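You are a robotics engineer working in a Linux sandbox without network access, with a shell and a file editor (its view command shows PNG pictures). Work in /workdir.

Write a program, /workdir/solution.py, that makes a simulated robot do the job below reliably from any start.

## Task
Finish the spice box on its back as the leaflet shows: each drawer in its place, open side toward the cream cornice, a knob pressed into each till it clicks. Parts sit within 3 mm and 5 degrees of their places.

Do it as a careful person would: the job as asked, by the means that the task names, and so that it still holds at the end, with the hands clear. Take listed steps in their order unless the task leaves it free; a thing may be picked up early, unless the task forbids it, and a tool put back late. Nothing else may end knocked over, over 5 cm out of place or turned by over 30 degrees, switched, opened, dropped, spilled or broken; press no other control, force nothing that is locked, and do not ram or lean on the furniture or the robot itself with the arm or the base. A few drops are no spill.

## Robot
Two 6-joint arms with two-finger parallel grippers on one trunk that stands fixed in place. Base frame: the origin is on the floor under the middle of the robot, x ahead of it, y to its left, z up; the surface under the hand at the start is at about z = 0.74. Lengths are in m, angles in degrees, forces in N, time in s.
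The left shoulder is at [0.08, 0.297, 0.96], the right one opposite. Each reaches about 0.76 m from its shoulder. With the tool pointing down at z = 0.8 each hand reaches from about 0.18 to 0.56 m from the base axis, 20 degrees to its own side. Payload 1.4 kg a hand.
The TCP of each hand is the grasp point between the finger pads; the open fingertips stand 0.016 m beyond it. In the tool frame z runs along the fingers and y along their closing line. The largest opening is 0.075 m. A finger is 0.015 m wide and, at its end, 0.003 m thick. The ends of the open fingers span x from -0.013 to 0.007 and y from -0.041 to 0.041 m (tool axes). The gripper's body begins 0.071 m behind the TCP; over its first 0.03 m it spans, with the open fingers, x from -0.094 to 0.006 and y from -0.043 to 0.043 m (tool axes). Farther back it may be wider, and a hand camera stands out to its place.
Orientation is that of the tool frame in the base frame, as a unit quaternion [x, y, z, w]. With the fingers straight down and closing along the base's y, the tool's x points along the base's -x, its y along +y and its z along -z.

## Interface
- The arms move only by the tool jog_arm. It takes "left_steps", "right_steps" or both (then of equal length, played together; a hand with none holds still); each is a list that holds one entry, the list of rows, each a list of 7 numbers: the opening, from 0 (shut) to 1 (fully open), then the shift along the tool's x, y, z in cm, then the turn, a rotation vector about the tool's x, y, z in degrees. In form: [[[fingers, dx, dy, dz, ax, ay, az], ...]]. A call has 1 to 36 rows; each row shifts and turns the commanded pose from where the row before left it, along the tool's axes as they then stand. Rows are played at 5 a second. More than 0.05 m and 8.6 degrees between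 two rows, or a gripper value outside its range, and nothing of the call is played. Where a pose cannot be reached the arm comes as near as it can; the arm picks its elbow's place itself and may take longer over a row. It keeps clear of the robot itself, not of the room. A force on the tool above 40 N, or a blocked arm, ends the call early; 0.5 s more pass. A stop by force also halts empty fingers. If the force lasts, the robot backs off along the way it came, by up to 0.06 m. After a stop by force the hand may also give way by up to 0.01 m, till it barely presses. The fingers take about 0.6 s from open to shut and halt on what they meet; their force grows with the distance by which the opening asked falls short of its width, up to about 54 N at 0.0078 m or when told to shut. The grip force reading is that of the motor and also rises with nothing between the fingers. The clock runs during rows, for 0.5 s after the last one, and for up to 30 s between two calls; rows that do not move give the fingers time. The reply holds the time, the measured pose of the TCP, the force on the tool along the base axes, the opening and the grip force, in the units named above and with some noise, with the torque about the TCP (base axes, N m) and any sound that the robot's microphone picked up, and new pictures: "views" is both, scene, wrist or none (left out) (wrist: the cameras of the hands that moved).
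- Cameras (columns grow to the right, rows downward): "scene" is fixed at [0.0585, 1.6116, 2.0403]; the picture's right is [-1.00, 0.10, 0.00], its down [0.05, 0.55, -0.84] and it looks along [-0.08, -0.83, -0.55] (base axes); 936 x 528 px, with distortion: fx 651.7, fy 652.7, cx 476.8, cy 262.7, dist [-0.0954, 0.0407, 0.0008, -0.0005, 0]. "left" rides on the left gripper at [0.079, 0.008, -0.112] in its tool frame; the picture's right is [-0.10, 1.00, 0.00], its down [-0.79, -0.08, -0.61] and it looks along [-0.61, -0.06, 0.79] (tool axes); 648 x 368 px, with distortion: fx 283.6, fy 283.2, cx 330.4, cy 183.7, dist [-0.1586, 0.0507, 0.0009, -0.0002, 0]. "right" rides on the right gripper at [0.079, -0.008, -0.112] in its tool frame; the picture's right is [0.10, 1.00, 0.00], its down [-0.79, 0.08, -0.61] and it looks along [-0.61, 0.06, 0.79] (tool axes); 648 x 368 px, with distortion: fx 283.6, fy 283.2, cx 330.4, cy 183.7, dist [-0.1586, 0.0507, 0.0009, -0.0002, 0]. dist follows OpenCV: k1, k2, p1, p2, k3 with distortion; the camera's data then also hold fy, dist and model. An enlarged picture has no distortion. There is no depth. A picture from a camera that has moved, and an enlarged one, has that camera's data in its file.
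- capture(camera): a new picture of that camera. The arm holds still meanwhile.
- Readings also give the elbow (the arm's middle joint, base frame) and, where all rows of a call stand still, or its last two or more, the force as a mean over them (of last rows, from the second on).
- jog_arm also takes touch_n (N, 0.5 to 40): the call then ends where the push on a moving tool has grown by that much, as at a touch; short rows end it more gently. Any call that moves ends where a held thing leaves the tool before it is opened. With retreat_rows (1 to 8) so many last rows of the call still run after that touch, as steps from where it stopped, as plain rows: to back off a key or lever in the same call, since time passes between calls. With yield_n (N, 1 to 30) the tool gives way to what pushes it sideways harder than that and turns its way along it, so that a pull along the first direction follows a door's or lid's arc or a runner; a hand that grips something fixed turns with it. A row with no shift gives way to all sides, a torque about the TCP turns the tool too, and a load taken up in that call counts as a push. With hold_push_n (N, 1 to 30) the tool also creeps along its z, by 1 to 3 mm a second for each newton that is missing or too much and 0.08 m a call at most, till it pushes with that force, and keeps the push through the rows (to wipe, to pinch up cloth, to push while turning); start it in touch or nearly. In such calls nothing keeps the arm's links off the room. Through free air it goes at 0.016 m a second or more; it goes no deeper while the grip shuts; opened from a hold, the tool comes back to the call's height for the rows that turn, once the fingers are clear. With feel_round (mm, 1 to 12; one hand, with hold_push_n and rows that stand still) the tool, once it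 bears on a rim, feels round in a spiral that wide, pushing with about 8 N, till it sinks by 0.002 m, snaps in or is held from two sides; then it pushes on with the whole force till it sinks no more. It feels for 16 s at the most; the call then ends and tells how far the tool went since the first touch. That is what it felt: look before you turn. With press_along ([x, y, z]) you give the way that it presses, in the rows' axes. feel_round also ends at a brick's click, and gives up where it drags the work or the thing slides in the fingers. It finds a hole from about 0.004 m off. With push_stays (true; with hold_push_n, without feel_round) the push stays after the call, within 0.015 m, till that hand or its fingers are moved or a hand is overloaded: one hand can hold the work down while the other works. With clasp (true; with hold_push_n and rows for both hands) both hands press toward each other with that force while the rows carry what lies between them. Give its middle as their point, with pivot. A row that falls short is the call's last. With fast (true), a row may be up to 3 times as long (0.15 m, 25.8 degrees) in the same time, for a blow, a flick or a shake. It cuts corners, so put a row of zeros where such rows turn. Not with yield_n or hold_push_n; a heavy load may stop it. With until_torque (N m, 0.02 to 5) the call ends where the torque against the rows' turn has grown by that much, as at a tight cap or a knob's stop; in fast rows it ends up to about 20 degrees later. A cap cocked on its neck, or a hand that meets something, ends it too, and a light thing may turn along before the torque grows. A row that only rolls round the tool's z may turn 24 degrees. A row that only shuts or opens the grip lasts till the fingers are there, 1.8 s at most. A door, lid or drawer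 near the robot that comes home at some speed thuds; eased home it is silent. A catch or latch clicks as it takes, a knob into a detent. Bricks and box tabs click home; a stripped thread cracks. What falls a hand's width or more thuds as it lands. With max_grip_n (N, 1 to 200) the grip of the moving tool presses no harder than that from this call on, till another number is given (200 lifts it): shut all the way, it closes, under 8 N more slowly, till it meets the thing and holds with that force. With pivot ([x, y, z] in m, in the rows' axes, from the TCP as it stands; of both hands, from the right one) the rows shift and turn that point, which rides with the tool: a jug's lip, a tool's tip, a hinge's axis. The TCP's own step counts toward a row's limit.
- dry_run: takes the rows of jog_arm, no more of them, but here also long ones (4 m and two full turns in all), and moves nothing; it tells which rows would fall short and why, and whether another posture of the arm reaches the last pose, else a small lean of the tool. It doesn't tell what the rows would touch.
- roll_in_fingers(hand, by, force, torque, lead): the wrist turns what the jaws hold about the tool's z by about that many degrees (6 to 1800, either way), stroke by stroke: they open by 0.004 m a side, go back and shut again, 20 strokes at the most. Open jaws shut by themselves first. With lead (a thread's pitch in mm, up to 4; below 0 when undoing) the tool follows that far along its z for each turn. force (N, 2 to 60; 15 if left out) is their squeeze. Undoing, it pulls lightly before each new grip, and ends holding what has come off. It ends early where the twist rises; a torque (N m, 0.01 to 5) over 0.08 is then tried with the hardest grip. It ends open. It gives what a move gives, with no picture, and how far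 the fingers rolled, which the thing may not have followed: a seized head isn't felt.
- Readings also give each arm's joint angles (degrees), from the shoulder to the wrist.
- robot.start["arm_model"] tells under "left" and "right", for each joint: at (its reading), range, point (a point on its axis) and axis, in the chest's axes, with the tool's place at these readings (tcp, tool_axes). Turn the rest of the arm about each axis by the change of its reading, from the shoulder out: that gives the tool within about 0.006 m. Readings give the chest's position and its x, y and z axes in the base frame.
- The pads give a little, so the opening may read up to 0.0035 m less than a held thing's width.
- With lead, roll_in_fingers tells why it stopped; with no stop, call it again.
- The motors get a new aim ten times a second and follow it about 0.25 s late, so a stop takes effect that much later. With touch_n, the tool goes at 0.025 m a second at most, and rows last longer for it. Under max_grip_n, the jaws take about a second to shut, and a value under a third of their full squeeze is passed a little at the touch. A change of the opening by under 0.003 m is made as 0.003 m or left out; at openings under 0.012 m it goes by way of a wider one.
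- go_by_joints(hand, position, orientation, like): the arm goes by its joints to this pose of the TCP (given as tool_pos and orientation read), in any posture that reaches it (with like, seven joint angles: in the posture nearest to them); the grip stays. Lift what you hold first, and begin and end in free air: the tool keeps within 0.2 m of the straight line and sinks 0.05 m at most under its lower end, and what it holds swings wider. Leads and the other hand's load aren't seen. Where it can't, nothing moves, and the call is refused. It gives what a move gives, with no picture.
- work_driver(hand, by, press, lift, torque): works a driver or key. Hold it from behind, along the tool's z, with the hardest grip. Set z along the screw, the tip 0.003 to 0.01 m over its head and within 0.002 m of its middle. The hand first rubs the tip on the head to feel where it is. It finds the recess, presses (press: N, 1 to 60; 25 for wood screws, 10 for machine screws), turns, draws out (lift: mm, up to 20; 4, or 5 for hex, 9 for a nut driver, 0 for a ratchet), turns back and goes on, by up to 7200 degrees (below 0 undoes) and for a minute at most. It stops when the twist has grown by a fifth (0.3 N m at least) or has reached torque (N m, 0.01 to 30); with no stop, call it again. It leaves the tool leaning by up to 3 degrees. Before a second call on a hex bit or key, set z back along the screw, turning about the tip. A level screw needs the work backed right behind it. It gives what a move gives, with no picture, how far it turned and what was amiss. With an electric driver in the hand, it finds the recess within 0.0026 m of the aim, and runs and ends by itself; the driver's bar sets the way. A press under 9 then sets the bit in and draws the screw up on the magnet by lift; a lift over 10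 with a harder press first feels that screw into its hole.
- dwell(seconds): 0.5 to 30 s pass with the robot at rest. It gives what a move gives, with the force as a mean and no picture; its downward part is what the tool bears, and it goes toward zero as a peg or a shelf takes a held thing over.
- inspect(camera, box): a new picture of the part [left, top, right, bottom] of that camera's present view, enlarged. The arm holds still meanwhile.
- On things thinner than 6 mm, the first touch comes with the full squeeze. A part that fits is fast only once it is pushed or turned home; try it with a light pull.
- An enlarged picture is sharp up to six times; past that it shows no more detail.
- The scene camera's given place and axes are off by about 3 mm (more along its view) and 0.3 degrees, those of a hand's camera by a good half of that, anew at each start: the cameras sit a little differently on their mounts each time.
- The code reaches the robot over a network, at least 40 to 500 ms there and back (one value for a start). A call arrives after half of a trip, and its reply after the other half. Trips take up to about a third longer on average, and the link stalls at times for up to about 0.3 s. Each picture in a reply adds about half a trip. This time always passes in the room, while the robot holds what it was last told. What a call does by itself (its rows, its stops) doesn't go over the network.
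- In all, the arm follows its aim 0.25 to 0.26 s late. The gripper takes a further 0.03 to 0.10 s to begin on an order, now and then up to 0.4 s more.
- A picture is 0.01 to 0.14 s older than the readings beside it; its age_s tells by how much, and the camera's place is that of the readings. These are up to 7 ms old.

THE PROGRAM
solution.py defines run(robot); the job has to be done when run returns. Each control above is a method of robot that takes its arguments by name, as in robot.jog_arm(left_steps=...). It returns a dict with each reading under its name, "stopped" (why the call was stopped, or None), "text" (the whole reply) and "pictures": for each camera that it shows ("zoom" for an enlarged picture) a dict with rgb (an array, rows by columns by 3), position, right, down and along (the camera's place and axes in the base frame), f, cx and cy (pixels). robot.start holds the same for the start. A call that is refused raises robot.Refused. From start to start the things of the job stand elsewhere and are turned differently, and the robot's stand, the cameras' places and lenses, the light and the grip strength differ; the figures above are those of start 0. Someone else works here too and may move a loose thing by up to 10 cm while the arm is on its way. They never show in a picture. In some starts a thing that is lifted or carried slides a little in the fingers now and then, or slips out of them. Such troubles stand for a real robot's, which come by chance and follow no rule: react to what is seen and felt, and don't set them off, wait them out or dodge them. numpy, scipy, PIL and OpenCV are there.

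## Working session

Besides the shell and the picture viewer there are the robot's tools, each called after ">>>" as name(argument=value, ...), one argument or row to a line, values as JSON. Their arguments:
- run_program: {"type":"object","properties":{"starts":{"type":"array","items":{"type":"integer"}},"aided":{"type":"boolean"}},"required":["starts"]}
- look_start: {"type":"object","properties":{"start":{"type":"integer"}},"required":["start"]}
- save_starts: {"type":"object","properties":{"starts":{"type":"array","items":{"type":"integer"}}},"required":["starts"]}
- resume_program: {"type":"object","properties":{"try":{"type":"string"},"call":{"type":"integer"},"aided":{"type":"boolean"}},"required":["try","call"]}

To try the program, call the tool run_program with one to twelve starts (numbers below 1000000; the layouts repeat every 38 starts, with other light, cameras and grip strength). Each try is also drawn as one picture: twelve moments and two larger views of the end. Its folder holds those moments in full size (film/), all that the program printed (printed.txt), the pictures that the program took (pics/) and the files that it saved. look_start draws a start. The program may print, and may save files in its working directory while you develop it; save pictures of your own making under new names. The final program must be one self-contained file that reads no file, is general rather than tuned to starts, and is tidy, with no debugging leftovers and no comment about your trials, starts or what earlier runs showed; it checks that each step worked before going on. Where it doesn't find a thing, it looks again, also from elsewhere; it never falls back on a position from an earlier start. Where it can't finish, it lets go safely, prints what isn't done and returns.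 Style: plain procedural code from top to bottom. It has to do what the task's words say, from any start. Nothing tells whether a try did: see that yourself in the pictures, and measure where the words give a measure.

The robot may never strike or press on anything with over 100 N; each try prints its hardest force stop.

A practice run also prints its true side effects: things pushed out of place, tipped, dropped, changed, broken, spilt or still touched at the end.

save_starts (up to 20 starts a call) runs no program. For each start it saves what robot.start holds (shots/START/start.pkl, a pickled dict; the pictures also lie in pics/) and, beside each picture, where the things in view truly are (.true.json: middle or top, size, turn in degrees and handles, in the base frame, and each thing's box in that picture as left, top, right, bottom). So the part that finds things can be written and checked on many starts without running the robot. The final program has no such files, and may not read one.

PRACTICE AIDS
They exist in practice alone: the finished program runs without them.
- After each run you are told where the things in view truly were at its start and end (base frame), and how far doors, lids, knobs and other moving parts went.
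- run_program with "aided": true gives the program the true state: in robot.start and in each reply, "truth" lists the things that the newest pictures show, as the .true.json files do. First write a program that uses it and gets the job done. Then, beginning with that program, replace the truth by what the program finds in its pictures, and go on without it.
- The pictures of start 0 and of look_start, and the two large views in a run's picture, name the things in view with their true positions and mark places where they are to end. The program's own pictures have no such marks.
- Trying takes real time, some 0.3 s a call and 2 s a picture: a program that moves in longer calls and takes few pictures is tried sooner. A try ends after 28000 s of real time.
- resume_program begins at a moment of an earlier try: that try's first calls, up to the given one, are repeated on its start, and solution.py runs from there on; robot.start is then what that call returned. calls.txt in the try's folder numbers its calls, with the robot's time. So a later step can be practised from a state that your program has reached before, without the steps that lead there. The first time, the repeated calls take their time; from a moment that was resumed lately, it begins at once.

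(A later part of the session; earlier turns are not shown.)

```bash
cd /workdir; cat src/p2_vision.py
```

```text
# ---------------------------------------------------------------- pictures and edges

def project(shot, points):
    """Pixels for points of the box's frame."""
    return pixels(shot, carried(inverse(shot.pose), points))


def pixels(lens, local):
    depth = np.maximum(local[..., 2], MM)
    x, y = local[..., 0] / depth, local[..., 1] / depth
    k1, k2, p1, p2 = lens.dist[:4]
    radius = np.minimum(x * x + y * y, 4)
    scale = 1 + k1 * radius + k2 * radius ** 2
    return np.stack([x * scale + 2 * p1 * x * y + p2 * (radius + 2 * x * x),
                     y * scale + p1 * (radius + 2 * y * y) + 2 * p2 * x * y], -1) * lens.focus + lens.centre


def sample(image, spots, smooth=True):
    if spots.size == 0:
        return np.zeros(spots.shape[:-1] + image.shape[2:], image.dtype)
    grid = np.clip(spots, -9, 4000).reshape(-1, spots.shape[-2], 2).astype(np.float32)
    values = cv2.remap(image, grid, None, cv2.INTER_LINEAR if smooth else cv2.INTER_NEAREST,
                       borderMode=cv2.BORDER_REPLICATE)
    return values.reshape(spots.shape[:-1] + image.shape[2:])


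def in_view(shot, spots):
    return sample(shot.free, spots, False) > 0


def in_the_open(arm, points, eyes):
    """Which points neither the box nor the robot's beam hides from the eyes."""
    back = inverse(arm.body)
    return ~(crossed(points, eyes, CARCASS - 4 * MM * UP)
             | crossed(carried(back, points), carried(back, eyes), grown(BEAM, 12 * MM)))


def visible(shot, points):
    return in_view(shot, project(shot, points)) & in_the_open(shot.arm, points, shot.pose[:3, 3])


def develop(arm, picture):
    """A picture with its camera's true pose and a mask of where the hand does not cover it."""
    told = pose(Rotation.from_matrix(np.c_[picture["right"], picture["down"], picture["along"]]).as_matrix(),
                picture["position"] - arm.shoulder - arm.lens_bias)
    seat = inverse(forward(arm.joints) @ arm.mount) @ told
    shot = SimpleNamespace(arm=arm, joints=arm.joints, way=arm.way, seat=seat, rgb=picture["rgb"],
                           pose=camera_at(arm, arm.joints, arm.way) @ seat, zoom=picture["f"] / 284,
                           focus=np.array([picture["f"], picture.get("fy", picture["f"])]),
                           centre=np.array([picture["cx"], picture["cy"]]), dist=picture.get("dist", np.zeros(5)))
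    shot.grain = max(1, shot.zoom / 2)
    shot.tone = cv2.GaussianBlur(np.sqrt(shot.rgb.astype(np.float32) / 255), (0, 0), 0.7 * shot.grain)
    shot.tool = tool_now(arm)
    covered = np.zeros(shot.rgb.shape[:2], np.uint8)
    for part in hand_parts(arm.opening):
        cv2.fillConvexPoly(covered, cv2.convexHull(project(shot, carried(shot.tool, part)).astype(np.int32)), 1)
    shot.free = (cv2.distanceTransform(1 - covered, cv2.DIST_L2, 3) > 4 * shot.zoom).astype(np.uint8)
    cv2.rectangle(shot.free, (0, 0), (covered.shape[1] - 1, covered.shape[0] - 1), 0, 6)
    return shot


def photograph(job, arm, around=None):
    """A picture from a hand, whole or enlarged around some points."""
    if around is None:
        shot = develop(arm, job.robot.capture(camera=arm.name)["pictures"][arm.name])
    else:
        spots = pixels(arm.lens, carried(inverse(camera_at(arm, arm.joints, arm.way)), around))
        size = np.array(arm.lens.rgb.shape[1::-1])
        half = size / 2 * np.clip((np.ptp(spots, axis=0) / size).max(), 1 / 6, 0.7)
        middle = np.clip((spots.min(0) + spots.max(0)) / 2, half, size - half)
        box = np.r_[middle - half, middle + half].round().astype(int).tolist()
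        shot = develop(arm, job.robot.inspect(camera=arm.name, box=box)["pictures"]["zoom"])
    keep(job, shot)  #dbg
    return shot


def rectangle(low, high, z):
    ring = [(low[0], low[1], z), (high[0], low[1], z), (high[0], high[1], z), (low[0], high[1], z)]
    return [(ring[k], ring[(k + 1) % 4]) for k in range(4)]


def circle(centre, radius, count):
    """Points on a level circle, with their directions."""
    angles = np.arange(count) * 2 * np.pi / count
    outward = np.c_[np.cos(angles), np.sin(angles), 0 * angles]
    return np.c_[centre + radius * outward, np.cross(UP, outward)]


def dotted(lines, step):
    """Points along lines, with their directions."""
    dots = []
    for a, b in np.array(lines, float):
        count = max(3, int(length(b - a) / step))
        dots.append(np.c_[a + np.outer((np.arange(count) + 0.8) / (count + 0.6), b - a), [unit(b - a)] * count])
    return np.vstack(dots)


def face_lines():
    lines = rectangle(*CARCASS, 0)
    for x, y in CELLS.values():
        half = np.array([23.4, 23.3 if x > 0 else 32.5])
        lines += rectangle(((x, y) - half) * MM, ((x, y) + half) * MM, 0)
    return lines


def box_outline(with_board):
    """What gives the box's edges that an eye sees, with or without those of the board on which it lies."""
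    sides = [((CARCASS[0, 0], y, 0), (CARCASS[0, 0], y, BOARD)) for y in CARCASS[:, 1]]
    dots = [dotted(face_lines() + sides + rectangle(*CORNICE, CORNICE[1, 2])[1:2], 6 * MM),
            dotted(rectangle(*CARCASS, -75 * MM), 11 * MM)]
    if with_board:
        dots += [dotted(rectangle(*RACK, RACK[1, 2]) + rectangle(*PLANK, -75.6 * MM)
                        + rectangle((-0.09, -0.15), (0.1, 0.15), -75.6 * MM), 11 * MM)]
        dots += [circle((-0.145, 0.05 * k, RACK[1, 2]), 3.8 * MM, 8) for k in range(-3, 4)]
    dots = np.vstack(dots)
    return lambda eye: dots[~crossed(dots[:, :3], eye, CARCASS) & ~crossed(dots[:, :3], eye, CORNICE)]


BOX, BOX_AND_BOARD = box_outline(False), box_outline(True)


def edges_in(shot, frame, outline):
    """An outline's points that a picture shows: in their own frame, as pixels, and the pixels' normals."""
    dots = outline(carried(inverse(frame), shot.pose[:3, 3]))
    placed = carried(frame, np.array([dots[:, :3], dots[:, :3] + 0.1 * MM * dots[:, 3:]]))
    spots, ahead = project(shot, placed)
    shown = visible(shot, placed[0])
    return dots[shown, :3], spots[shown], unit(ahead - spots)[shown, ::-1] * (-1, 1)


def nearest_edges(shot, spots, normals, reach):
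    """How far along each normal a picture's edge lies, in grains, and how strong it is."""
    offsets = np.arange(-reach - 1, reach + 1.01, 0.5)
    across = spots[:, None] + offsets[:, None] * normals[:, None] * shot.grain
    along = (normals[:, ::-1] * (-1, 1))[:, None] * shot.grain
    profile = sum(sample(shot.tone, across + k * along) for k in (-1, 0, 1)) / 3
    slope = length(profile[:, 2:] - profile[:, :-2])
    before, peak, after = slope[:, :-2], slope[:, 1:-1], slope[:, 2:]
    merit = peak * (peak >= before) * (peak > after) * np.exp(-0.5 * (offsets[2:-2] / (0.8 * reach)) ** 2)
    best = np.arange(len(spots)), merit.argmax(1)
    bulge = np.minimum(before[best] - 2 * peak[best] + after[best], -1e-6)
    return offsets[2:-2][best[1]] + np.clip(0.25 * (before[best] - after[best]) / bulge, -0.3, 0.3), merit[best]


def fit(outline, frame, shots, stiffness, reaches):
    """Move a frame till its outline lies on the pictures' edges. Gives the frame, its firmness and the hits."""
    start, firmness, hits = frame, np.zeros((6, 6)), np.zeros(0, bool)
    for reach in reaches:
        slopes, gaps, found = [], [], []
        for shot in shots:
            points, spots, normals = edges_in(shot, frame, outline)
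            if len(points):
                gap, merit = nearest_edges(shot, spots, normals, reach)
                nudged = project(shot, carried(frame, points + 1e-5 * np.eye(3)[:, None]))
                push = ((nudged - spots) * normals).sum(-1).T / 1e-5 / shot.grain
                slopes, gaps, found = slopes + [np.c_[np.cross(points, push), push]], gaps + [gap], found + [merit]
        if not slopes:
            break
        slopes, gaps, found = np.vstack(slopes), np.concatenate(gaps), np.concatenate(found) > 0.01
        step, drift = np.zeros(6), untwist(inverse(start) @ frame)
        for scale in (0.6, 0.4, 0.25, 0.2, 0.2):
            pull = slopes.T * (found / (1 + ((gaps - slopes @ step) / (scale * reach)) ** 2))
            firmness = pull @ slopes
            step = np.linalg.solve(firmness + stiffness, pull @ gaps - stiffness @ drift)
        frame, hits = frame @ twist(step), found & (abs(gaps - slopes @ step) < 0.6)
    return SimpleNamespace(pose=frame, firmness=firmness, hits=hits.sum(), share=hits.sum() / max(len(hits), 1))


def best_slide(shot, frame, outline, reach):
    """The shift in pixels that lays an outline best on a picture's edges, and how well."""
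    _, spots, normals = edges_in(shot, frame, outline)
    if len(spots) < 8:
        return np.zeros(2), 0
    spots, normals = spots[::len(spots) // 200 + 1], normals[::len(spots) // 200 + 1]
    tone = cv2.GaussianBlur(shot.tone, (0, 0), shot.grain)
    slides = lattice((-reach, -reach), (reach, reach), 1.5) * shot.grain
    moved = spots + slides[:, None]
    change = length(sample(tone, moved + normals * shot.grain) - sample(tone, moved - normals * shot.grain))
    merit = (np.minimum(change, 0.08) * in_view(shot, moved)).mean(1)
    return slides[merit.argmax()], merit.max()


# ---------------------------------------------------------------- finding the box and learning the arms' errors

def learn(shot, firmness):
    """Let an arm learn its errors from a picture whose pose is known."""
    weight = np.linalg.inv(np.linalg.inv(firmness + np.eye(6)) + VIEW_SCATTER)
    shot.arm.sights.append((shot.joints, shot.way, shot.pose @ inverse(shot.seat), weight))
    calibrate(shot.arm)


def move_box(job, change):
    """Count all other places from where the box lies since it has been pushed."""
    log("  BOX MOVED", untwist(change) / np.r_[[DEG] * 3, [MM] * 3])  #dbg
    job.board, job.leaflet = change @ job.board, change @ job.leaflet
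    job.hunches = [change @ hunch for hunch in job.hunches]
    for thing in job.drawers + job.knobs:
        if thing.pose is not None and not over_block(middle(thing), CARCASS):
            thing.pose = change @ thing.pose
    for shot in job.shots:
        shot.pose = change @ shot.pose
    for arm in job.arms:
        arm.root, arm.body = change @ arm.root, change @ arm.body
        arm.sights = [(joints, way, change @ seen, weight) for joints, way, seen, weight in arm.sights]
    map_room(job)


def box_match(shot, outline, doubt):
    blur = 3 * np.sqrt(np.trace(doubt[3:, 3:])) / length(shot.pose[:3, 3]) * shot.focus[0] / shot.grain
    frame = np.eye(4)
    if blur > 5:
        slide = best_slide(shot, frame, outline, min(blur, 36))[0] / shot.focus[0]
        frame = shot.pose @ twist([-slide[1], slide[0], 0, 0, 0, 0]) @ inverse(shot.pose)
    return fit(outline, frame, [shot], np.linalg.inv(doubt) / 4, (5, 4, 3, 2, 2) if blur > 5 else (3, 2, 2))


def anchor(job, shot, outline, least):
    """Correct a picture's pose by the box's edges, where at least so many of their points are found."""
    doubt = camera_doubt(shot.arm, shot.joints, shot.way)
    match = box_match(shot, outline, doubt)
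    if job.ready and match.share < 0.75:
        pushed = box_match(shot, outline, doubt + np.diag([0, 0, 2 * DEG, 3 * MM, 3 * MM, 0]) ** 2)
        match = pushed if pushed.hits > 1.1 * match.hits else match
    log("  anchor", shot.arm.name, f"hits {match.hits} share {match.share:.2f}", untwist(match.pose) / np.r_[[DEG] * 3, [MM] * 3])  #dbg
    if match.hits < least or match.share < 0.5:
        return False
    camera, move = inverse(match.pose) @ shot.pose, untwist(inverse(match.pose)) * (0, 0, 1, 1, 1, 0)
    if job.ready and (length(move[3:]) > 2.5 * MM or abs(move[2]) > 1.5 * DEG):
        move_box(job, twist(move))
    shot.pose = camera
    learn(shot, match.firmness)
    return True


def find_box(shot, outline, cameras):
    """Search a picture for the box's face, from some guesses at its camera's turn. Gives the fit's firmness."""
    step = 2 * MM
    pattern = np.zeros((2, 71, 126), np.float32)
    for a, b in (np.array(face_lines())[..., :2] + (0.07, 0.125)) / step:
        cv2.line(pattern[int(a[1] == b[1])], a[::-1].round().astype(int), b[::-1].round().astype(int), 1)
    pattern = [cv2.GaussianBlur(lines, (0, 0), 1) for lines in pattern]
    plan = np.dstack([*np.meshgrid(np.arange(-0.26, 0.26, step), np.arange(-0.42, 0.42, step), indexing="ij"),
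                      np.zeros((260, 420))])
    guesses = []
    for camera in cameras:
        shot.pose = camera
        spots = project(shot, plan)
        view, shown = sample(shot.tone[..., 0].copy(), spots), in_view(shot, spots)
        merit = sum(cv2.matchTemplate(np.minimum(abs(np.gradient(view, axis=k)), 0.04) * shown, pattern[k],
                                      cv2.TM_CCOEFF) for k in (0, 1))
        row, column = np.unravel_index(merit.argmax(), merit.shape)
        guesses.append((merit.max(), shift(-plan[row + 35, column + 62]) @ shot.pose))
    matches = []
    for _, camera in sorted(guesses, key=lambda guess: -guess[0])[:6]:
        shot.pose = camera
        match = fit(outline, np.eye(4), [shot], np.eye(6) * 1e3, (5, 5, 4, 3, 2, 2))
        matches.append((match.hits, match.share, inverse(match.pose) @ camera, match.firmness))
    hits, share, shot.pose, firmness = max(matches, key=lambda match: match[0])
    log("  find_box", shot.arm.name, [(int(m[0]), round(float(m[1]), 2)) for m in matches])  #dbg
    return firmness if hits > (150 if outline is BOX else 230) and share > 0.6 else None


def find_trunk(job):
    """Place the robot's base where the arms' errors put it, and then where the pictures show its beam's front."""
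    arms = [arm for arm in job.arms if arm.sights] or job.arms
    first, last = (arms[k].root @ twist(arms[k].errors[STAND]) @ shift(-arms[k].shoulder) for k in (0, -1))
    body, slides = first @ twist(untwist(inverse(first) @ last) / 2), np.arange(-24, 25) * MM
    merit = 0.3 - abs(slides)
    for shot, z in itertools.product(job.shots, BEAM[:, 2]):
        edge = lattice((BEAM[1, 0], -0.42, z), (BEAM[1, 0], 0.42, z), 0.01)
        spots = project(shot, carried(body @ shift(np.outer(slides, (1, 0, 0))), edge))
        near = length(carried(body, edge) - shot.pose[:3, 3]) < 0.35
        if z == BEAM[1, 2] or carried(inverse(body), shot.pose[:3, 3])[0] > BEAM[1, 0] + 0.05:
            steps = np.gradient(sample(shot.tone, spots).mean(-1), axis=0)
            merit = merit + (np.minimum(abs(steps), 0.02) * (in_view(shot, spots).all(0) & near)).sum(1)
    log("  trunk", len(job.shots), slides[merit.argmax()] / MM, merit.max(), np.median(merit))  #dbg
    for arm in job.arms:
        arm.body = body @ shift((slides[merit.argmax()] * (merit.max() > 1.5 * np.median(merit)), 0, 0))
    map_room(job)


def viewpoints(job, arm, targets, near, far, clear=30 * MM, count=3000):
    """Postures from which the hand's camera sees one of some points over the fingers."""
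    draw = job.random.uniform
    targets = np.reshape(targets, (-1, 3))
    targets = targets[job.random.integers(len(targets), size=count)]
    outward = targets - arm.root[:3, 3]
    tools = (turn("z", np.arctan2(outward[:, 1], outward[:, 0]) + draw(-1.7, 1.7, count))
             @ turn("y", np.pi - draw(-0.5, 0.9, count)) @ turn("x", draw(-0.6, 0.6, count)))
    rays = unit(np.c_[draw(-0.3, 0.3, count), draw(-0.45, -0.25, count), np.ones(count)])
    sighted = carried(arm.mount, rays * draw(near, far, (count, 1)))
    tools[:, :3, 3] = targets - (tools[:, :3, :3] @ sighted[..., None])[..., 0]
    joints, room = joints_for(arm, tools)
    able = (room > 5 * DEG) & (abs(joints[:, 0]) < 80 * DEG) & (joints[:, 1] > -35 * DEG)
    joints = joints[able]
    return joints[free_room(job, arm, joints, np.vstack(hand_points(FULL_OPENING) + (arm.load,))) > clear][:400]


def sighted_from(arm, joints, points, far=0.42):
    """For each posture, which points its camera shows well."""
    cameras = camera_at(arm, joints)
    local, eyes = carried(inverse(cameras), points), cameras[:, None, :3, 3]
    return (in_view(arm.lens, pixels(arm.lens, local)) & (abs(local[..., 0]) < 0.85 * local[..., 2])
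            & (length(local) < far) & (unit(eyes - points)[..., 2] > 0.5)
            & in_the_open(arm, points, eyes) & ~crossed(points, eyes, CORNICE))


def meet_box(job, arm):
    """Look from several places till the box is found."""
    side = np.sign(arm.shoulder[1])
    for x, y, z, heading, tilt in ((0.34, 0.14, 1.0, -35, 10), (0.4, 0.08, 1.0, -35, 15), (0.28, 0.1, 1.0, -40, 5),
                                   (0.36, 0.04, 1.0, -55, 15), (0.36, 0.25, 1.0, -50, 10), (0.3, 0.0, 1.0, -30, 5)):
        tool = shift(np.array([x, side * y, z]) - arm.shoulder) @ turn("z", side * heading * DEG)
        follow(job, arm, backward(tool @ turn("y", np.pi - tilt * DEG))[0], still=2)
        shot = photograph(job, arm)
        errors = np.array([(0, 0, 0, wrist, 0, roll) for wrist in np.arange(-7.5, 8, 3) for roll in (-3.5, 0, 3.5)])
        firmness = find_box(shot, BOX_AND_BOARD, camera_at(arm, shot.joints + errors * DEG) @ shot.seat)
        if firmness is not None:
            arm.root = shift((shot.pose - camera_at(arm, shot.joints))[:3, 3] * (1, 1, 0)) @ arm.root
            learn(shot, firmness)
            for _ in range(3):
                calibrate(arm)
            job.shots.append(shot)
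            return True
    return False


def study_box(job, arm, count):
    """Look at the box from the postures about which the arm's errors are least known."""
    marks = lattice(*CARCASS * (1, 1, 0), 0.04)
    postures = viewpoints(job, arm, marks * 0.5, 0.19, 0.36, count=6000)
    postures = postures[sighted_from(arm, postures, marks).mean(1) > 0.7]
    for _ in range(min(count, len(postures))):
        doubt = np.trace(camera_doubt(arm, postures)[:, 3:, 3:], axis1=1, axis2=2)
        best = (np.sqrt(doubt) * (1 - 0.05 * abs(postures - arm.joints).max(1))).argmax()
        travel(job, arm, postures[best])
        job.shots.append(photograph(job, arm))
        anchor(job, job.shots[-1], BOX_AND_BOARD, 110)
        postures = np.delete(postures, best, 0)


def survey(job, arm, points, wanted):
    """Take pictures till each point has been shown as often as wanted. Gives what is still wanted."""
    postures = viewpoints(job, arm, points[wanted > 0], 0.24, 0.36) if wanted.max() > 0 else []
    if len(postures) == 0:
        return wanted
    shown, chosen = sighted_from(arm, postures, points), []
    for _ in range(9):
        gain = shown @ np.maximum(wanted, 0) ** 2
        if gain.max() < 0.012 * len(points):
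            break
        chosen.append(postures[gain.argmax()])
        wanted = wanted - shown[gain.argmax()]
        shown[abs(postures - chosen[-1]).max(1) < 15 * DEG] = False
    while chosen:
        travel(job, arm, chosen.pop(length(np.array(chosen) - arm.joints).argmin()))
        job.shots.append(photograph(job, arm))
        anchor(job, job.shots[-1], BOX if job.ready else BOX_AND_BOARD, 110)
    return wanted
```

```bash
cd /workdir; cat src/p3_things.py
```

```text
# ---------------------------------------------------------------- finding the drawers

def drawer_shape(wide):
    """A drawer in its own frame: the origin is the middle of its front, x points to its open side."""
    half = 32 if wide else 23
    plate = np.array([(-23, -half, -12), (23, half, 0)]) * MM
    body = np.array([(-22.9, 0.1 - half, -69.3), (22.9, half - 0.1, -12)]) * MM

    def wires(block):
        return [(a, b) for a, b in itertools.combinations(corners(block), 2) if (a != b).sum() == 1]

    block = np.array([(*plate[0, :2], -70 * MM), plate[1]])
    outer = dotted(wires(plate) + [line for line in wires(body) if min(line[0][2], line[1][2]) < plate[0, 2]], 4 * MM)
    facing = 1 * (outer[:, :3] > block[1] - MM) - (outer[:, :3] < block[0] + MM)

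    def outline(eye):
        shown = (facing * unit(eye - outer[:, :3])).max(1) > 0.1
        return np.vstack([outer[shown], HOLE[:len(HOLE) * int(unit(eye)[2] > 0.25)]])

    def front(eye):
        dots = outline(eye)
        return dots[dots[:, 2] > -13 * MM]

    return SimpleNamespace(plate=plate, block=block, outline=outline, front=front, solids=[corners(block)],
                           middle=block.mean(0), skin=lattice(*block, 0.024),
                           sides=turn("z", np.arange(0, 360, 180 if wide else 90) * DEG))


HOLE = circle((0, 0, -0.3 * MM), 4.7 * MM, 16)
NARROW, WIDE = drawer_shape(False), drawer_shape(True)
UPSIDE_DOWN = shift(DRAWER_FOOT) @ turn("x", np.pi)
# The fronts' tints (red against green, green against blue), less that of the board.
TINTS = {"blue": (-0.32, -0.58), "teal": (-0.97, -0.36), "green": (-0.32, -0.04), "yellow": (0.05, 0.72),
         "purple": (0.28, -0.55), "orange": (0.26, -0.01), "cream": (-0.14, -0.13)}


def loose(turning, sliding):
    """The stiffness for a pose that is known to so many degrees and millimetres."""
    return np.diag(np.r_[np.broadcast_to(turning, 3) * DEG, np.broadcast_to(sliding, 3) * MM] ** -2.0)


def loose_in(frame, turning, sliding):
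    """The same, with the degrees and millimetres given along the axes in which a frame stands."""
    axes = np.kron(np.eye(2), frame[:3, :3])
    return axes.T @ loose(turning, sliding) @ axes


def best_shots(shots, points, count):
    """The pictures that show some points best."""
    merit = [visible(shot, points).mean() ** 2 * shot.zoom ** 0.5 / length(points.mean(0) - shot.pose[:3, 3])
             for shot in shots]
    return [shots[k] for k in np.argsort(merit)[::-1][:count] if merit[k] > 0.5]


def plan_grid(z, area=AREA):
    x, y = np.meshgrid(*(np.arange(low, high, 2 * MM) for low, high in area.T), indexing="ij")
    return np.dstack([x, y, np.full_like(x, z)]).astype(np.float32)


def plan_view(shot, grid):
    """A picture's pixels for a level grid, and the weight that each deserves."""
    spots, away = project(shot, grid), shot.pose[:3, 3] - grid
    clear = shot.free.copy()
    beam = carried(shot.arm.body, corners(grown(BEAM, 6 * MM)))
    for solid in (corners(CARCASS), corners(CORNICE), corners(FEET), beam):
        if grid[..., 2].min() < 0:
            paint(clear, shot, solid, 0)
    weight = sample(clear, spots, False) * np.clip(away[..., 2] / length(away) ** 2 / 3.5, 0, 1) ** 2
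    return spots, weight.astype(np.float32)


def paint(mask, shot, points, value):
    """Fill the picture of a convex solid."""
    local = carried(inverse(shot.pose), np.linspace(points[:, None], points, 9).reshape(-1, 3))
    local = local[local[:, 2] > 0.4 * length(local)]
    if len(local) > 2:
        cv2.fillConvexPoly(mask, cv2.convexHull(np.clip(pixels(shot, local), -3000, 3000).astype(np.int32)), value)


def peaks(merit, count, apart):
    rows, columns = np.nonzero((merit == cv2.dilate(merit, np.ones((apart, apart)))) & (merit > 0))
    order = np.argsort(-merit[rows, columns])[:count]
    return zip(rows[order], columns[order])


def drawer_guesses(shots, dropped):
    """Poses at which the pictures agree on a rectangle of a drawer's size, at the height of its upper side."""
    angles = np.arange(18) * 10 * DEG
    lying = shift((-35 * MM, 0, -23 * MM)) @ turn("y", -np.pi / 2)
    on_edge = shift((-35 * MM, 0, -32 * MM)) @ turn("y", -np.pi / 2) @ turn("z", np.pi / 2)
    upright, ends = np.array([np.eye(4), UPSIDE_DOWN][:1 + dropped]), turn("z", np.array([0, np.pi]))
    standing = [(NARROW, 23, 23, upright), (WIDE, 23, 32, upright)]
    flat, tall = [(NARROW, 35, 23, ends @ lying), (WIDE, 35, 32, ends @ lying)], [(WIDE, 35, 23, ends @ on_edge)]
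    guesses = []
    levels = [(-6, standing), (-13, standing + tall), (-21, tall), (-30, flat), (-39, flat)]
    for z, kinds in levels + [(46, flat), (64, tall), (70, standing)] * dropped:
        grid = plan_grid(z * MM, AREA if z < 0 else grown(CARCASS[:, :2], 0.05))
        edges, total = np.zeros((18,) + grid.shape[:2], np.float32), 0.3
        for shot in shots:
            spots, weight = plan_view(shot, grid)
            dx, dy = np.gradient(cv2.GaussianBlur(sample(shot.tone, spots), (0, 0), 0.7), axis=(0, 1))
            xx, xy, yy = (dx * dx).sum(-1), (dx * dy).sum(-1), (dy * dy).sum(-1)
            strength = weight * np.minimum(np.sqrt(xx + yy), 0.03) / (xx + yy + 1e-9) ** 2
            for k, (cos, sin) in enumerate(zip(np.cos(angles).tolist(), np.sin(angles).tolist())):
                edges[k] += strength * (cos * cos * xx + 2 * cos * sin * xy + sin * sin * yy) ** 2
            total = total + weight
        edges /= total
        for shape, a, b, seats in kinds:
            merits = []
            for k, angle in enumerate(angles):
                sides = []
                for quarter, (across, along) in enumerate(((a, b), (b, a))):
                    for sign in (1, -1):
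                        line = carried(turn("z", angle + quarter * np.pi / 2),
                                       np.linspace((sign * across, -along, 0), (sign * across, along, 0), 40) / 2)
                        kernel = np.zeros((55, 55), np.float32)
                        np.add.at(kernel, tuple(np.round(line[:, :2] + 27).astype(int).T), 1 / 40)
                        sides.append(cv2.filter2D(edges[(k + 9 * quarter) % 18], -1, kernel))
                merits.append(np.sqrt(np.maximum(sides, 0)).mean(0) + np.sqrt(np.maximum(np.min(sides, 0), 0)))
            merit, best = np.max(merits, 0), np.argmax(merits, 0)
            for row, column in peaks(merit, 12, 11):
                place = shift(grid[row, column]) @ turn("z", angles[best[row, column]])
                guesses.append((merit[row, column], shape, place @ seats))
    return sorted(guesses, key=lambda guess: -guess[0])


def tint(rgb):
    logs = np.log(np.asarray(rgb, np.float32) + 6)
    return logs[..., :2] - logs[..., 1:]


def board_tint(shots):
    """The board's tint in one camera's pictures."""
    points = lattice((-0.12, -0.38, BOARD), (0.12, 0.38, BOARD), 0.02)
    points = points[abs(points[:, 1]) > 0.17]
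    return np.median(np.vstack([tint(sample(shot.rgb, project(shot, points)))[visible(shot, points)]
                                for shot in shots]), 0)


def plate_tint(shape, frame, shots):
    x, y, _ = shape.plate[1] - 4 * MM
    faces = [(UP, [(a, b, 0) for a in (-x, 0, x) for b in (-y, y)])]
    for sign in (1, -1):
        faces += [((sign, 0, 0), [(sign * (x + 4 * MM), b, -5 * MM) for b in (-y, 0, y)]),
                  ((0, sign, 0), [(a, sign * (y + 4 * MM), -5 * MM) for a in (-x, 0, x)])]
    tints = []
    for shot, (normal, points) in itertools.product(shots, faces):
        if unit(carried(inverse(frame), shot.pose[:3, 3]) - points[0]) @ normal > 0.45:
            placed = carried(frame, np.array(points))
            tints += list(tint(sample(shot.rgb, project(shot, placed)))[visible(shot, placed)] - shot.arm.board_tint)
    return np.median(tints, 0) if tints else np.full(2, 9.0)


def middle(thing):
    return carried(thing.pose, thing.shape.middle)


def fit_drawer(shape, frame, shots, turning=10, sliding=6):
    match = fit(shape.front, frame, shots, loose(turning, sliding), (6, 4))
    return fit(shape.outline, match.pose, shots, loose(turning, sliding), (4, 3, 2, 2))


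def find_drawers(job, shots):
    """Give a pose to each lost drawer that the pictures show."""
    offers = []
    for _, shape, frames in drawer_guesses(shots, job.surveyed)[:60]:
        for frame in frames:
            near = best_shots(shots, carried(frame, shape.solids[0]), 8)
            match = fit_drawer(shape, frame, near)
            seen = plate_tint(shape, match.pose, near)
            for drawer in job.drawers:
                unlike = length(seen - TINTS[drawer.name])
                if drawer.shape is shape and unlike < 0.35 and match.share > 0.38 and match.hits > 60:
                    offers.append((match.share - 0.5 * unlike, drawer, match.pose, seen))
    for merit, drawer, frame, seen in sorted(offers, key=lambda offer: -offer[0]):
        place = carried(frame, drawer.shape.middle)
        if drawer.pose is None and all(other.pose is None or length(middle(other) - place) > 42 * MM
                                       for other in job.drawers):
            drawer.pose, drawer.votes = frame, np.zeros(len(drawer.shape.sides))
            log("  found", drawer.name, f"{merit:.2f}", place / MM, "tint", seen)  #dbg
    for drawer in job.drawers:
        if drawer.pose is not None and not drawer.votes.any():
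            judge_sides(job, drawer, shots)


def side_points(drawer):
    """A grid over each side that may be the open one."""
    grids = []
    for side in drawer.shape.sides:
        half = drawer.shape.plate[1, 1] - 2 * MM
        y, z = np.meshgrid(np.linspace(-half, half, 20), np.linspace(-14 * MM, -65 * MM, 26))
        grids.append(carried(drawer.pose @ side, np.dstack([np.full_like(y, 22.5 * MM), y, z])))
    return np.array(grids)


def unblocked(job, points, eyes, but):
    """Which points neither the box nor another drawer hides from the eyes."""
    clear = in_the_open(job.arms[0], points, eyes) & ~crossed(points, eyes, CORNICE)
    for other in job.drawers:
        if other is not but and other.pose is not None and not other.done:
            back = inverse(other.pose)
            clear &= ~crossed(carried(back, points), carried(back, eyes), grown(other.shape.block, 2 * MM))
    return clear


def judge_sides(job, drawer, shots):
    """Vote on the open side: a wall shows only its grain, an opening shows shaded inner corners."""
    for k, grid in enumerate(side_points(drawer)):
        normal, points = (drawer.pose @ drawer.shape.sides[k])[:3, 0], grid.reshape(-1, 3)
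        for shot in shots:
            away = shot.pose[:3, 3] - points.mean(0)
            quality = min(unit(away) @ normal / 0.45, 1) * min(0.2 * shot.zoom ** 0.5 / length(away), 1)
            if quality > 0.3 and (visible(shot, points) & unblocked(job, points, shot.pose[:3, 3], drawer)).all():
                shade = 2 * np.log(sample(shot.tone, project(shot, grid)).mean(-1) + 0.03)
                shade -= shade.mean(0)
                rough = abs(shade - shade.mean(1)[:, None]).mean()
                drawer.votes[k] += quality * np.clip(np.log(rough / 0.052), -0.8, 0.8)
    best = drawer.votes.argmax()
    drawer.pose, drawer.votes = drawer.pose @ drawer.shape.sides[best], np.roll(drawer.votes, -best)


def side_known(drawer):
    facing_down = drawer.pose[2, 0] < -0.7
    return (drawer.votes[0] - drawer.votes[1:].max() > 0.9 and drawer.votes[0] > 0.45 and drawer.votes[1:].max() < 0.2
            or drawer.votes[1:].max() < -0.5 and (facing_down or drawer.votes[0] > 0))


# ---------------------------------------------------------------- finding the knobs and the leaflet

def knob_shape():
    """A knob in its own frame: the origin is the middle of its head, the peg points along -z."""
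    profile = np.array([(7, 0), (6.1, 5.5), (4.6, 9.6), (2.9, 10.5), (-2.9, 10.5), (-4, 9.8), (-7.3, 5.7), (-10.2, 5.5),
                        (-14.4, 7.5), (-14.5, 4), (-23.1, 4), (-24.5, 2.7)]) * MM
    levels = np.arange(6.85, -24.5, -0.4) * MM
    radii = np.interp(-levels, -profile[:, 0], profile[:, 1])
    slopes = np.diff(profile[:, 1]) / np.diff(profile[:, 0])
    slopes = slopes[np.searchsorted(-profile[:, 0], -levels) - 1][1::2]
    rims = np.vstack([circle((0, 0, z), radius, int(4 * radius / MM) + 8) for z, radius in profile[1:]])

    def outline(eye):
        z, radius = levels[1::2], radii[1::2]
        cosine = (radius + slopes * (eye[2] - z)) / max(length(eye[:2]), 1e-6)
        dots = [rims]
        for sign in (1, -1):
            angle = np.arctan2(eye[1], eye[0]) + sign * np.arccos(np.clip(cosine, -1, 1))
            outward = np.c_[np.cos(angle), np.sin(angle)]
            dots.append(np.c_[radius[:, None] * outward, z, unit(np.c_[slopes[:, None] * outward, 0 * z + 1])]
                        [abs(cosine) < 1])
        dots = np.vstack(dots)
        way = eye - dots[:, :3]
        start = (dots[:, :2] * way[:, :2]).sum(1, keepdims=True) / (way[:, :2] ** 2).sum(1, keepdims=True)
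        steps = np.c_[(levels - dots[:, 2:3]) / np.where(abs(way[:, 2:]) < 1e-6, 1e-6, way[:, 2:]), -start]
        passed = dots[:, None, :3] + steps[..., None] * way[:, None]
        inside = np.interp(-passed[..., 2], -profile[:, 0], profile[:, 1], 0, 0) - length(passed[..., :2])
        return dots[inside.max(1) < 0.05 * MM]

    solids = [np.vstack([circle((0, 0, z), radius, 12)[:, :3] for z, radius in part])
              for part in (profile[[1, 2, 3, 4, 6]], profile[7:9], profile[9:])]
    return SimpleNamespace(outline=outline, solids=solids, skin=np.vstack(solids)[::2], middle=np.array([0, 0, -5 * MM]))


KNOB = knob_shape()


def redness(shot):
    """How much redder than the board each pixel is."""
    return tint(shot.tone ** 2 * 255)[..., 0] - shot.arm.board_tint[0]


def in_red(shot):
    """The picture with edges only where a knob's colour ends."""
    red = cv2.GaussianBlur(np.clip(redness(shot), -0.05, 0.25), (0, 0), 0.5 * shot.grain)
    return SimpleNamespace(**{**vars(shot), "tone": np.dstack([0.4 * red] * 3)})


def over_block(points, block):
    return ((points[..., :2] > block[0, :2]) & (points[..., :2] < block[1, :2])).all(-1)


def floor_under(job, points):
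    on_board = over_block(carried(inverse(job.board), points), PLANK)
    return np.where(over_block(points, CARCASS), 0, np.where(on_board, BOARD, TABLE))


def lying_knob(job, place, heading, tilt=76 * DEG):
    """A knob on the board or the table, with its peg toward a heading."""
    place = np.array(place, float)
    place[..., 2] = floor_under(job, place) + 10.6 * MM
    return shift(place) @ turn("z", heading) @ turn("y", -tilt)


def slid(shape, frame, shot, reach, level=True):
    """A pose, moved by up to a reach to where a picture's edges suit it best."""
    centre, eye = carried(frame, shape.middle), shot.pose[:3, 3]
    scale = carried(inverse(shot.pose), centre)[2] / shot.focus[0]
    move = shot.pose[:3, :2] @ best_slide(shot, frame, shape.outline, min(reach / scale / shot.grain, 50))[0] * scale
    ray = unit(centre + move - eye)
    return shift(move - ray * move[2] / ray[2] if level and ray[2] < -0.3 else move) @ frame


def fit_knob(frame, shots, keys, turning, sliding):
    """Fit a knob first by its colour's outline and then by all its edges."""
    match = fit(KNOB.outline, frame, keys, loose((turning, turning, 0.1), sliding), (6, 4, 3))
    return fit(KNOB.outline, match.pose, shots, loose((turning, turning, 0.1), 1.5), (2, 2))


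def keyed(place, shots):
    """The pictures in which a knob at a place stands out best; the box is too much like it in colour."""
    return shots if place[2] > -20 * MM else [in_red(shot) for shot in shots]


def knob_at(job, place, shots, reach=0.0):
    """The best fit of a knob with its head near a place, turned any way."""
    keys = keyed(place, shots)
    starts = list(lying_knob(job, [place] * 10, np.arange(10) * np.pi / 5))
    starts += [shift(rise * MM * UP) @ lying_knob(job, place, 0, tilt) for rise, tilt in ((-3.6, np.pi), (5, 0))]
    if reach and shots:
        starts += [slid(KNOB, start, keys[0], reach) for start in starts]
    matches = [fit(KNOB.outline, start, keys, loose((20, 20, 0.1), 3), (6, 4, 3)) for start in starts]
    matches.sort(key=lambda match: -match.share)
    return max((fit_knob(match.pose, shots, keys, 10, 2) for match in matches[:4]), key=lambda match: match.share)


def red_spots(job, shots):
    """Places on the board and the table at which the pictures agree on a knob's colour."""
    grid = plan_grid(0)
    grid[..., 2] = np.minimum(floor_under(job, grid), BOARD) + 10 * MM
    merit, total = 0, 0.15
    for shot in shots:
        covered = SimpleNamespace(**{**vars(shot), "free": shot.free.copy()})
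        for drawer in job.drawers:
            if drawer.pose is not None:
                paint(covered.free, shot, carried(drawer.pose, corners(grown(drawer.shape.block, MM))), 0)
        spots, weight = plan_view(covered, grid)
        merit, total = merit + weight * np.clip(sample(redness(shot), spots), 0, 0.2), total + weight
    merit = cv2.GaussianBlur(merit / total, (0, 0), 2.5)
    return [(grid[peak].astype(float), merit[peak]) for peak in peaks(merit * (merit > 0.06), 16, 9)]


def odd_spots(job, shots):
    """Places on the filled box at which something covers part of a drawer's front."""
    spots = []
    for drawer in job.drawers:
        half = drawer.shape.plate[1, :2] - 2 * MM
        grid = plan_grid(0, np.array([-half, half]) + np.array(CELLS[drawer.name]) * MM)
        views = [(sample(shot.rgb, project(shot, grid)), visible(shot, grid), shot.arm) for shot in shots]
        odd = [np.where(shown, length(tint(rgb) - arm.board_tint - TINTS[drawer.name]), np.nan)
               for rgb, shown, arm in views if shown.mean() > 0.6]
        if drawer.done and odd:
            odd = cv2.GaussianBlur(np.nan_to_num(np.fmin.reduce(odd)).astype(np.float32), (0, 0), 2)
            spots += [(grid[peak] + 10 * MM * UP, 0.1) for peak in peaks(odd * (odd > 0.18), 2, 7)]
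    return spots


def is_new(job, frame, but=None):
    place = carried(frame, KNOB.middle)
    return all(knob is but or knob.pose is None or length(middle(knob) - place) > 15 * MM for knob in job.knobs)


def find_knobs(job, shots):
    """Give poses to lost knobs where the pictures plainly show one, and note the hunches that remain."""
    offers = []
    for place, merit in red_spots(job, shots) + odd_spots(job, shots):
        near = [shot for shot in shots if unblocked(job, place, shot.pose[:3, 3], None)]
        near = best_shots(near, place + lattice((-1, -1, 0), (1, 1, 0), 1) * 12 * MM, 5)
        match = knob_at(job, place, near, 16 * MM * (place[2] > 0))
        log("   spot", place / MM, f"{merit:.3f} {match.share:.2f} {match.hits}", match.pose[:3, 3] / MM, match.pose[:3, 2])  #dbg
        likely = 3 * MM < match.pose[2, 3] - floor_under(job, place) < 28 * MM
        offers.append((match.share * likely, merit, match.pose if likely else lying_knob(job, place, 0)))
    job.hunches, lost = [], [knob for knob in job.knobs if knob.pose is None]
    for share, merit, frame in sorted(offers, key=lambda offer: -offer[0] - 5 * offer[1]):
        if lost and is_new(job, frame):
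            if (share > 0.58 or merit > 0.115) and frame[2, 3] < -20 * MM:
                lost.pop(0).pose = frame
            else:
                job.hunches.append(frame)


def find_leaflet(job, shots):
    """Place the leaflet's lower edge by where its bright sheet ends."""
    rise = np.array([np.cos(63 * DEG), 0, np.sin(63 * DEG)])
    rim = np.array([(0, y) for y in np.linspace(-0.19, 0.19, 12)]
                   + [(s, y) for s in (0.02, 0.05, 0.08) for y in (-0.21, 0.21)])
    inward = np.where(rim[:, :1] == 0, rise, -np.sign(rim[:, 1:]) * (0, 1, 0)) * 7 * MM
    points = rim[:, :1] * rise + rim[:, 1:] * (0, 1, 0)
    places = lattice((0.14, -0.16, -0.2), (0.32, 0.16, 0.2), 0.008)
    frames = shift(np.c_[places[:, :2], np.full(len(places), TABLE)]) @ turn("z", places[:, 2] * 2)
    merit, total = 0, 5
    for shot in best_shots(shots, lattice((0.22, -0.15, TABLE), (0.22, 0.15, TABLE), 0.02), 8):
        spots = [project(shot, carried(frames, points + sign * inward)).reshape(-1, 41 * len(points), 2)
                 for sign in (1, -1)]
        light, shown = shot.tone[..., 2].copy(), in_view(shot, spots[0]) & in_view(shot, spots[1])
        step = np.clip(sample(light, spots[0]) - sample(light, spots[1]), -0.08, 0.08)
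        merit = merit + (step * shown).reshape(len(frames), -1).sum(1)
        total = total + shown.reshape(len(frames), -1).sum(1)
    if np.max(merit / total) > 0.03:
        job.leaflet = frames[(merit / total).argmax()]
    log("  leaflet", np.max(merit / total), untwist(job.leaflet) * 1000)  #dbg
```

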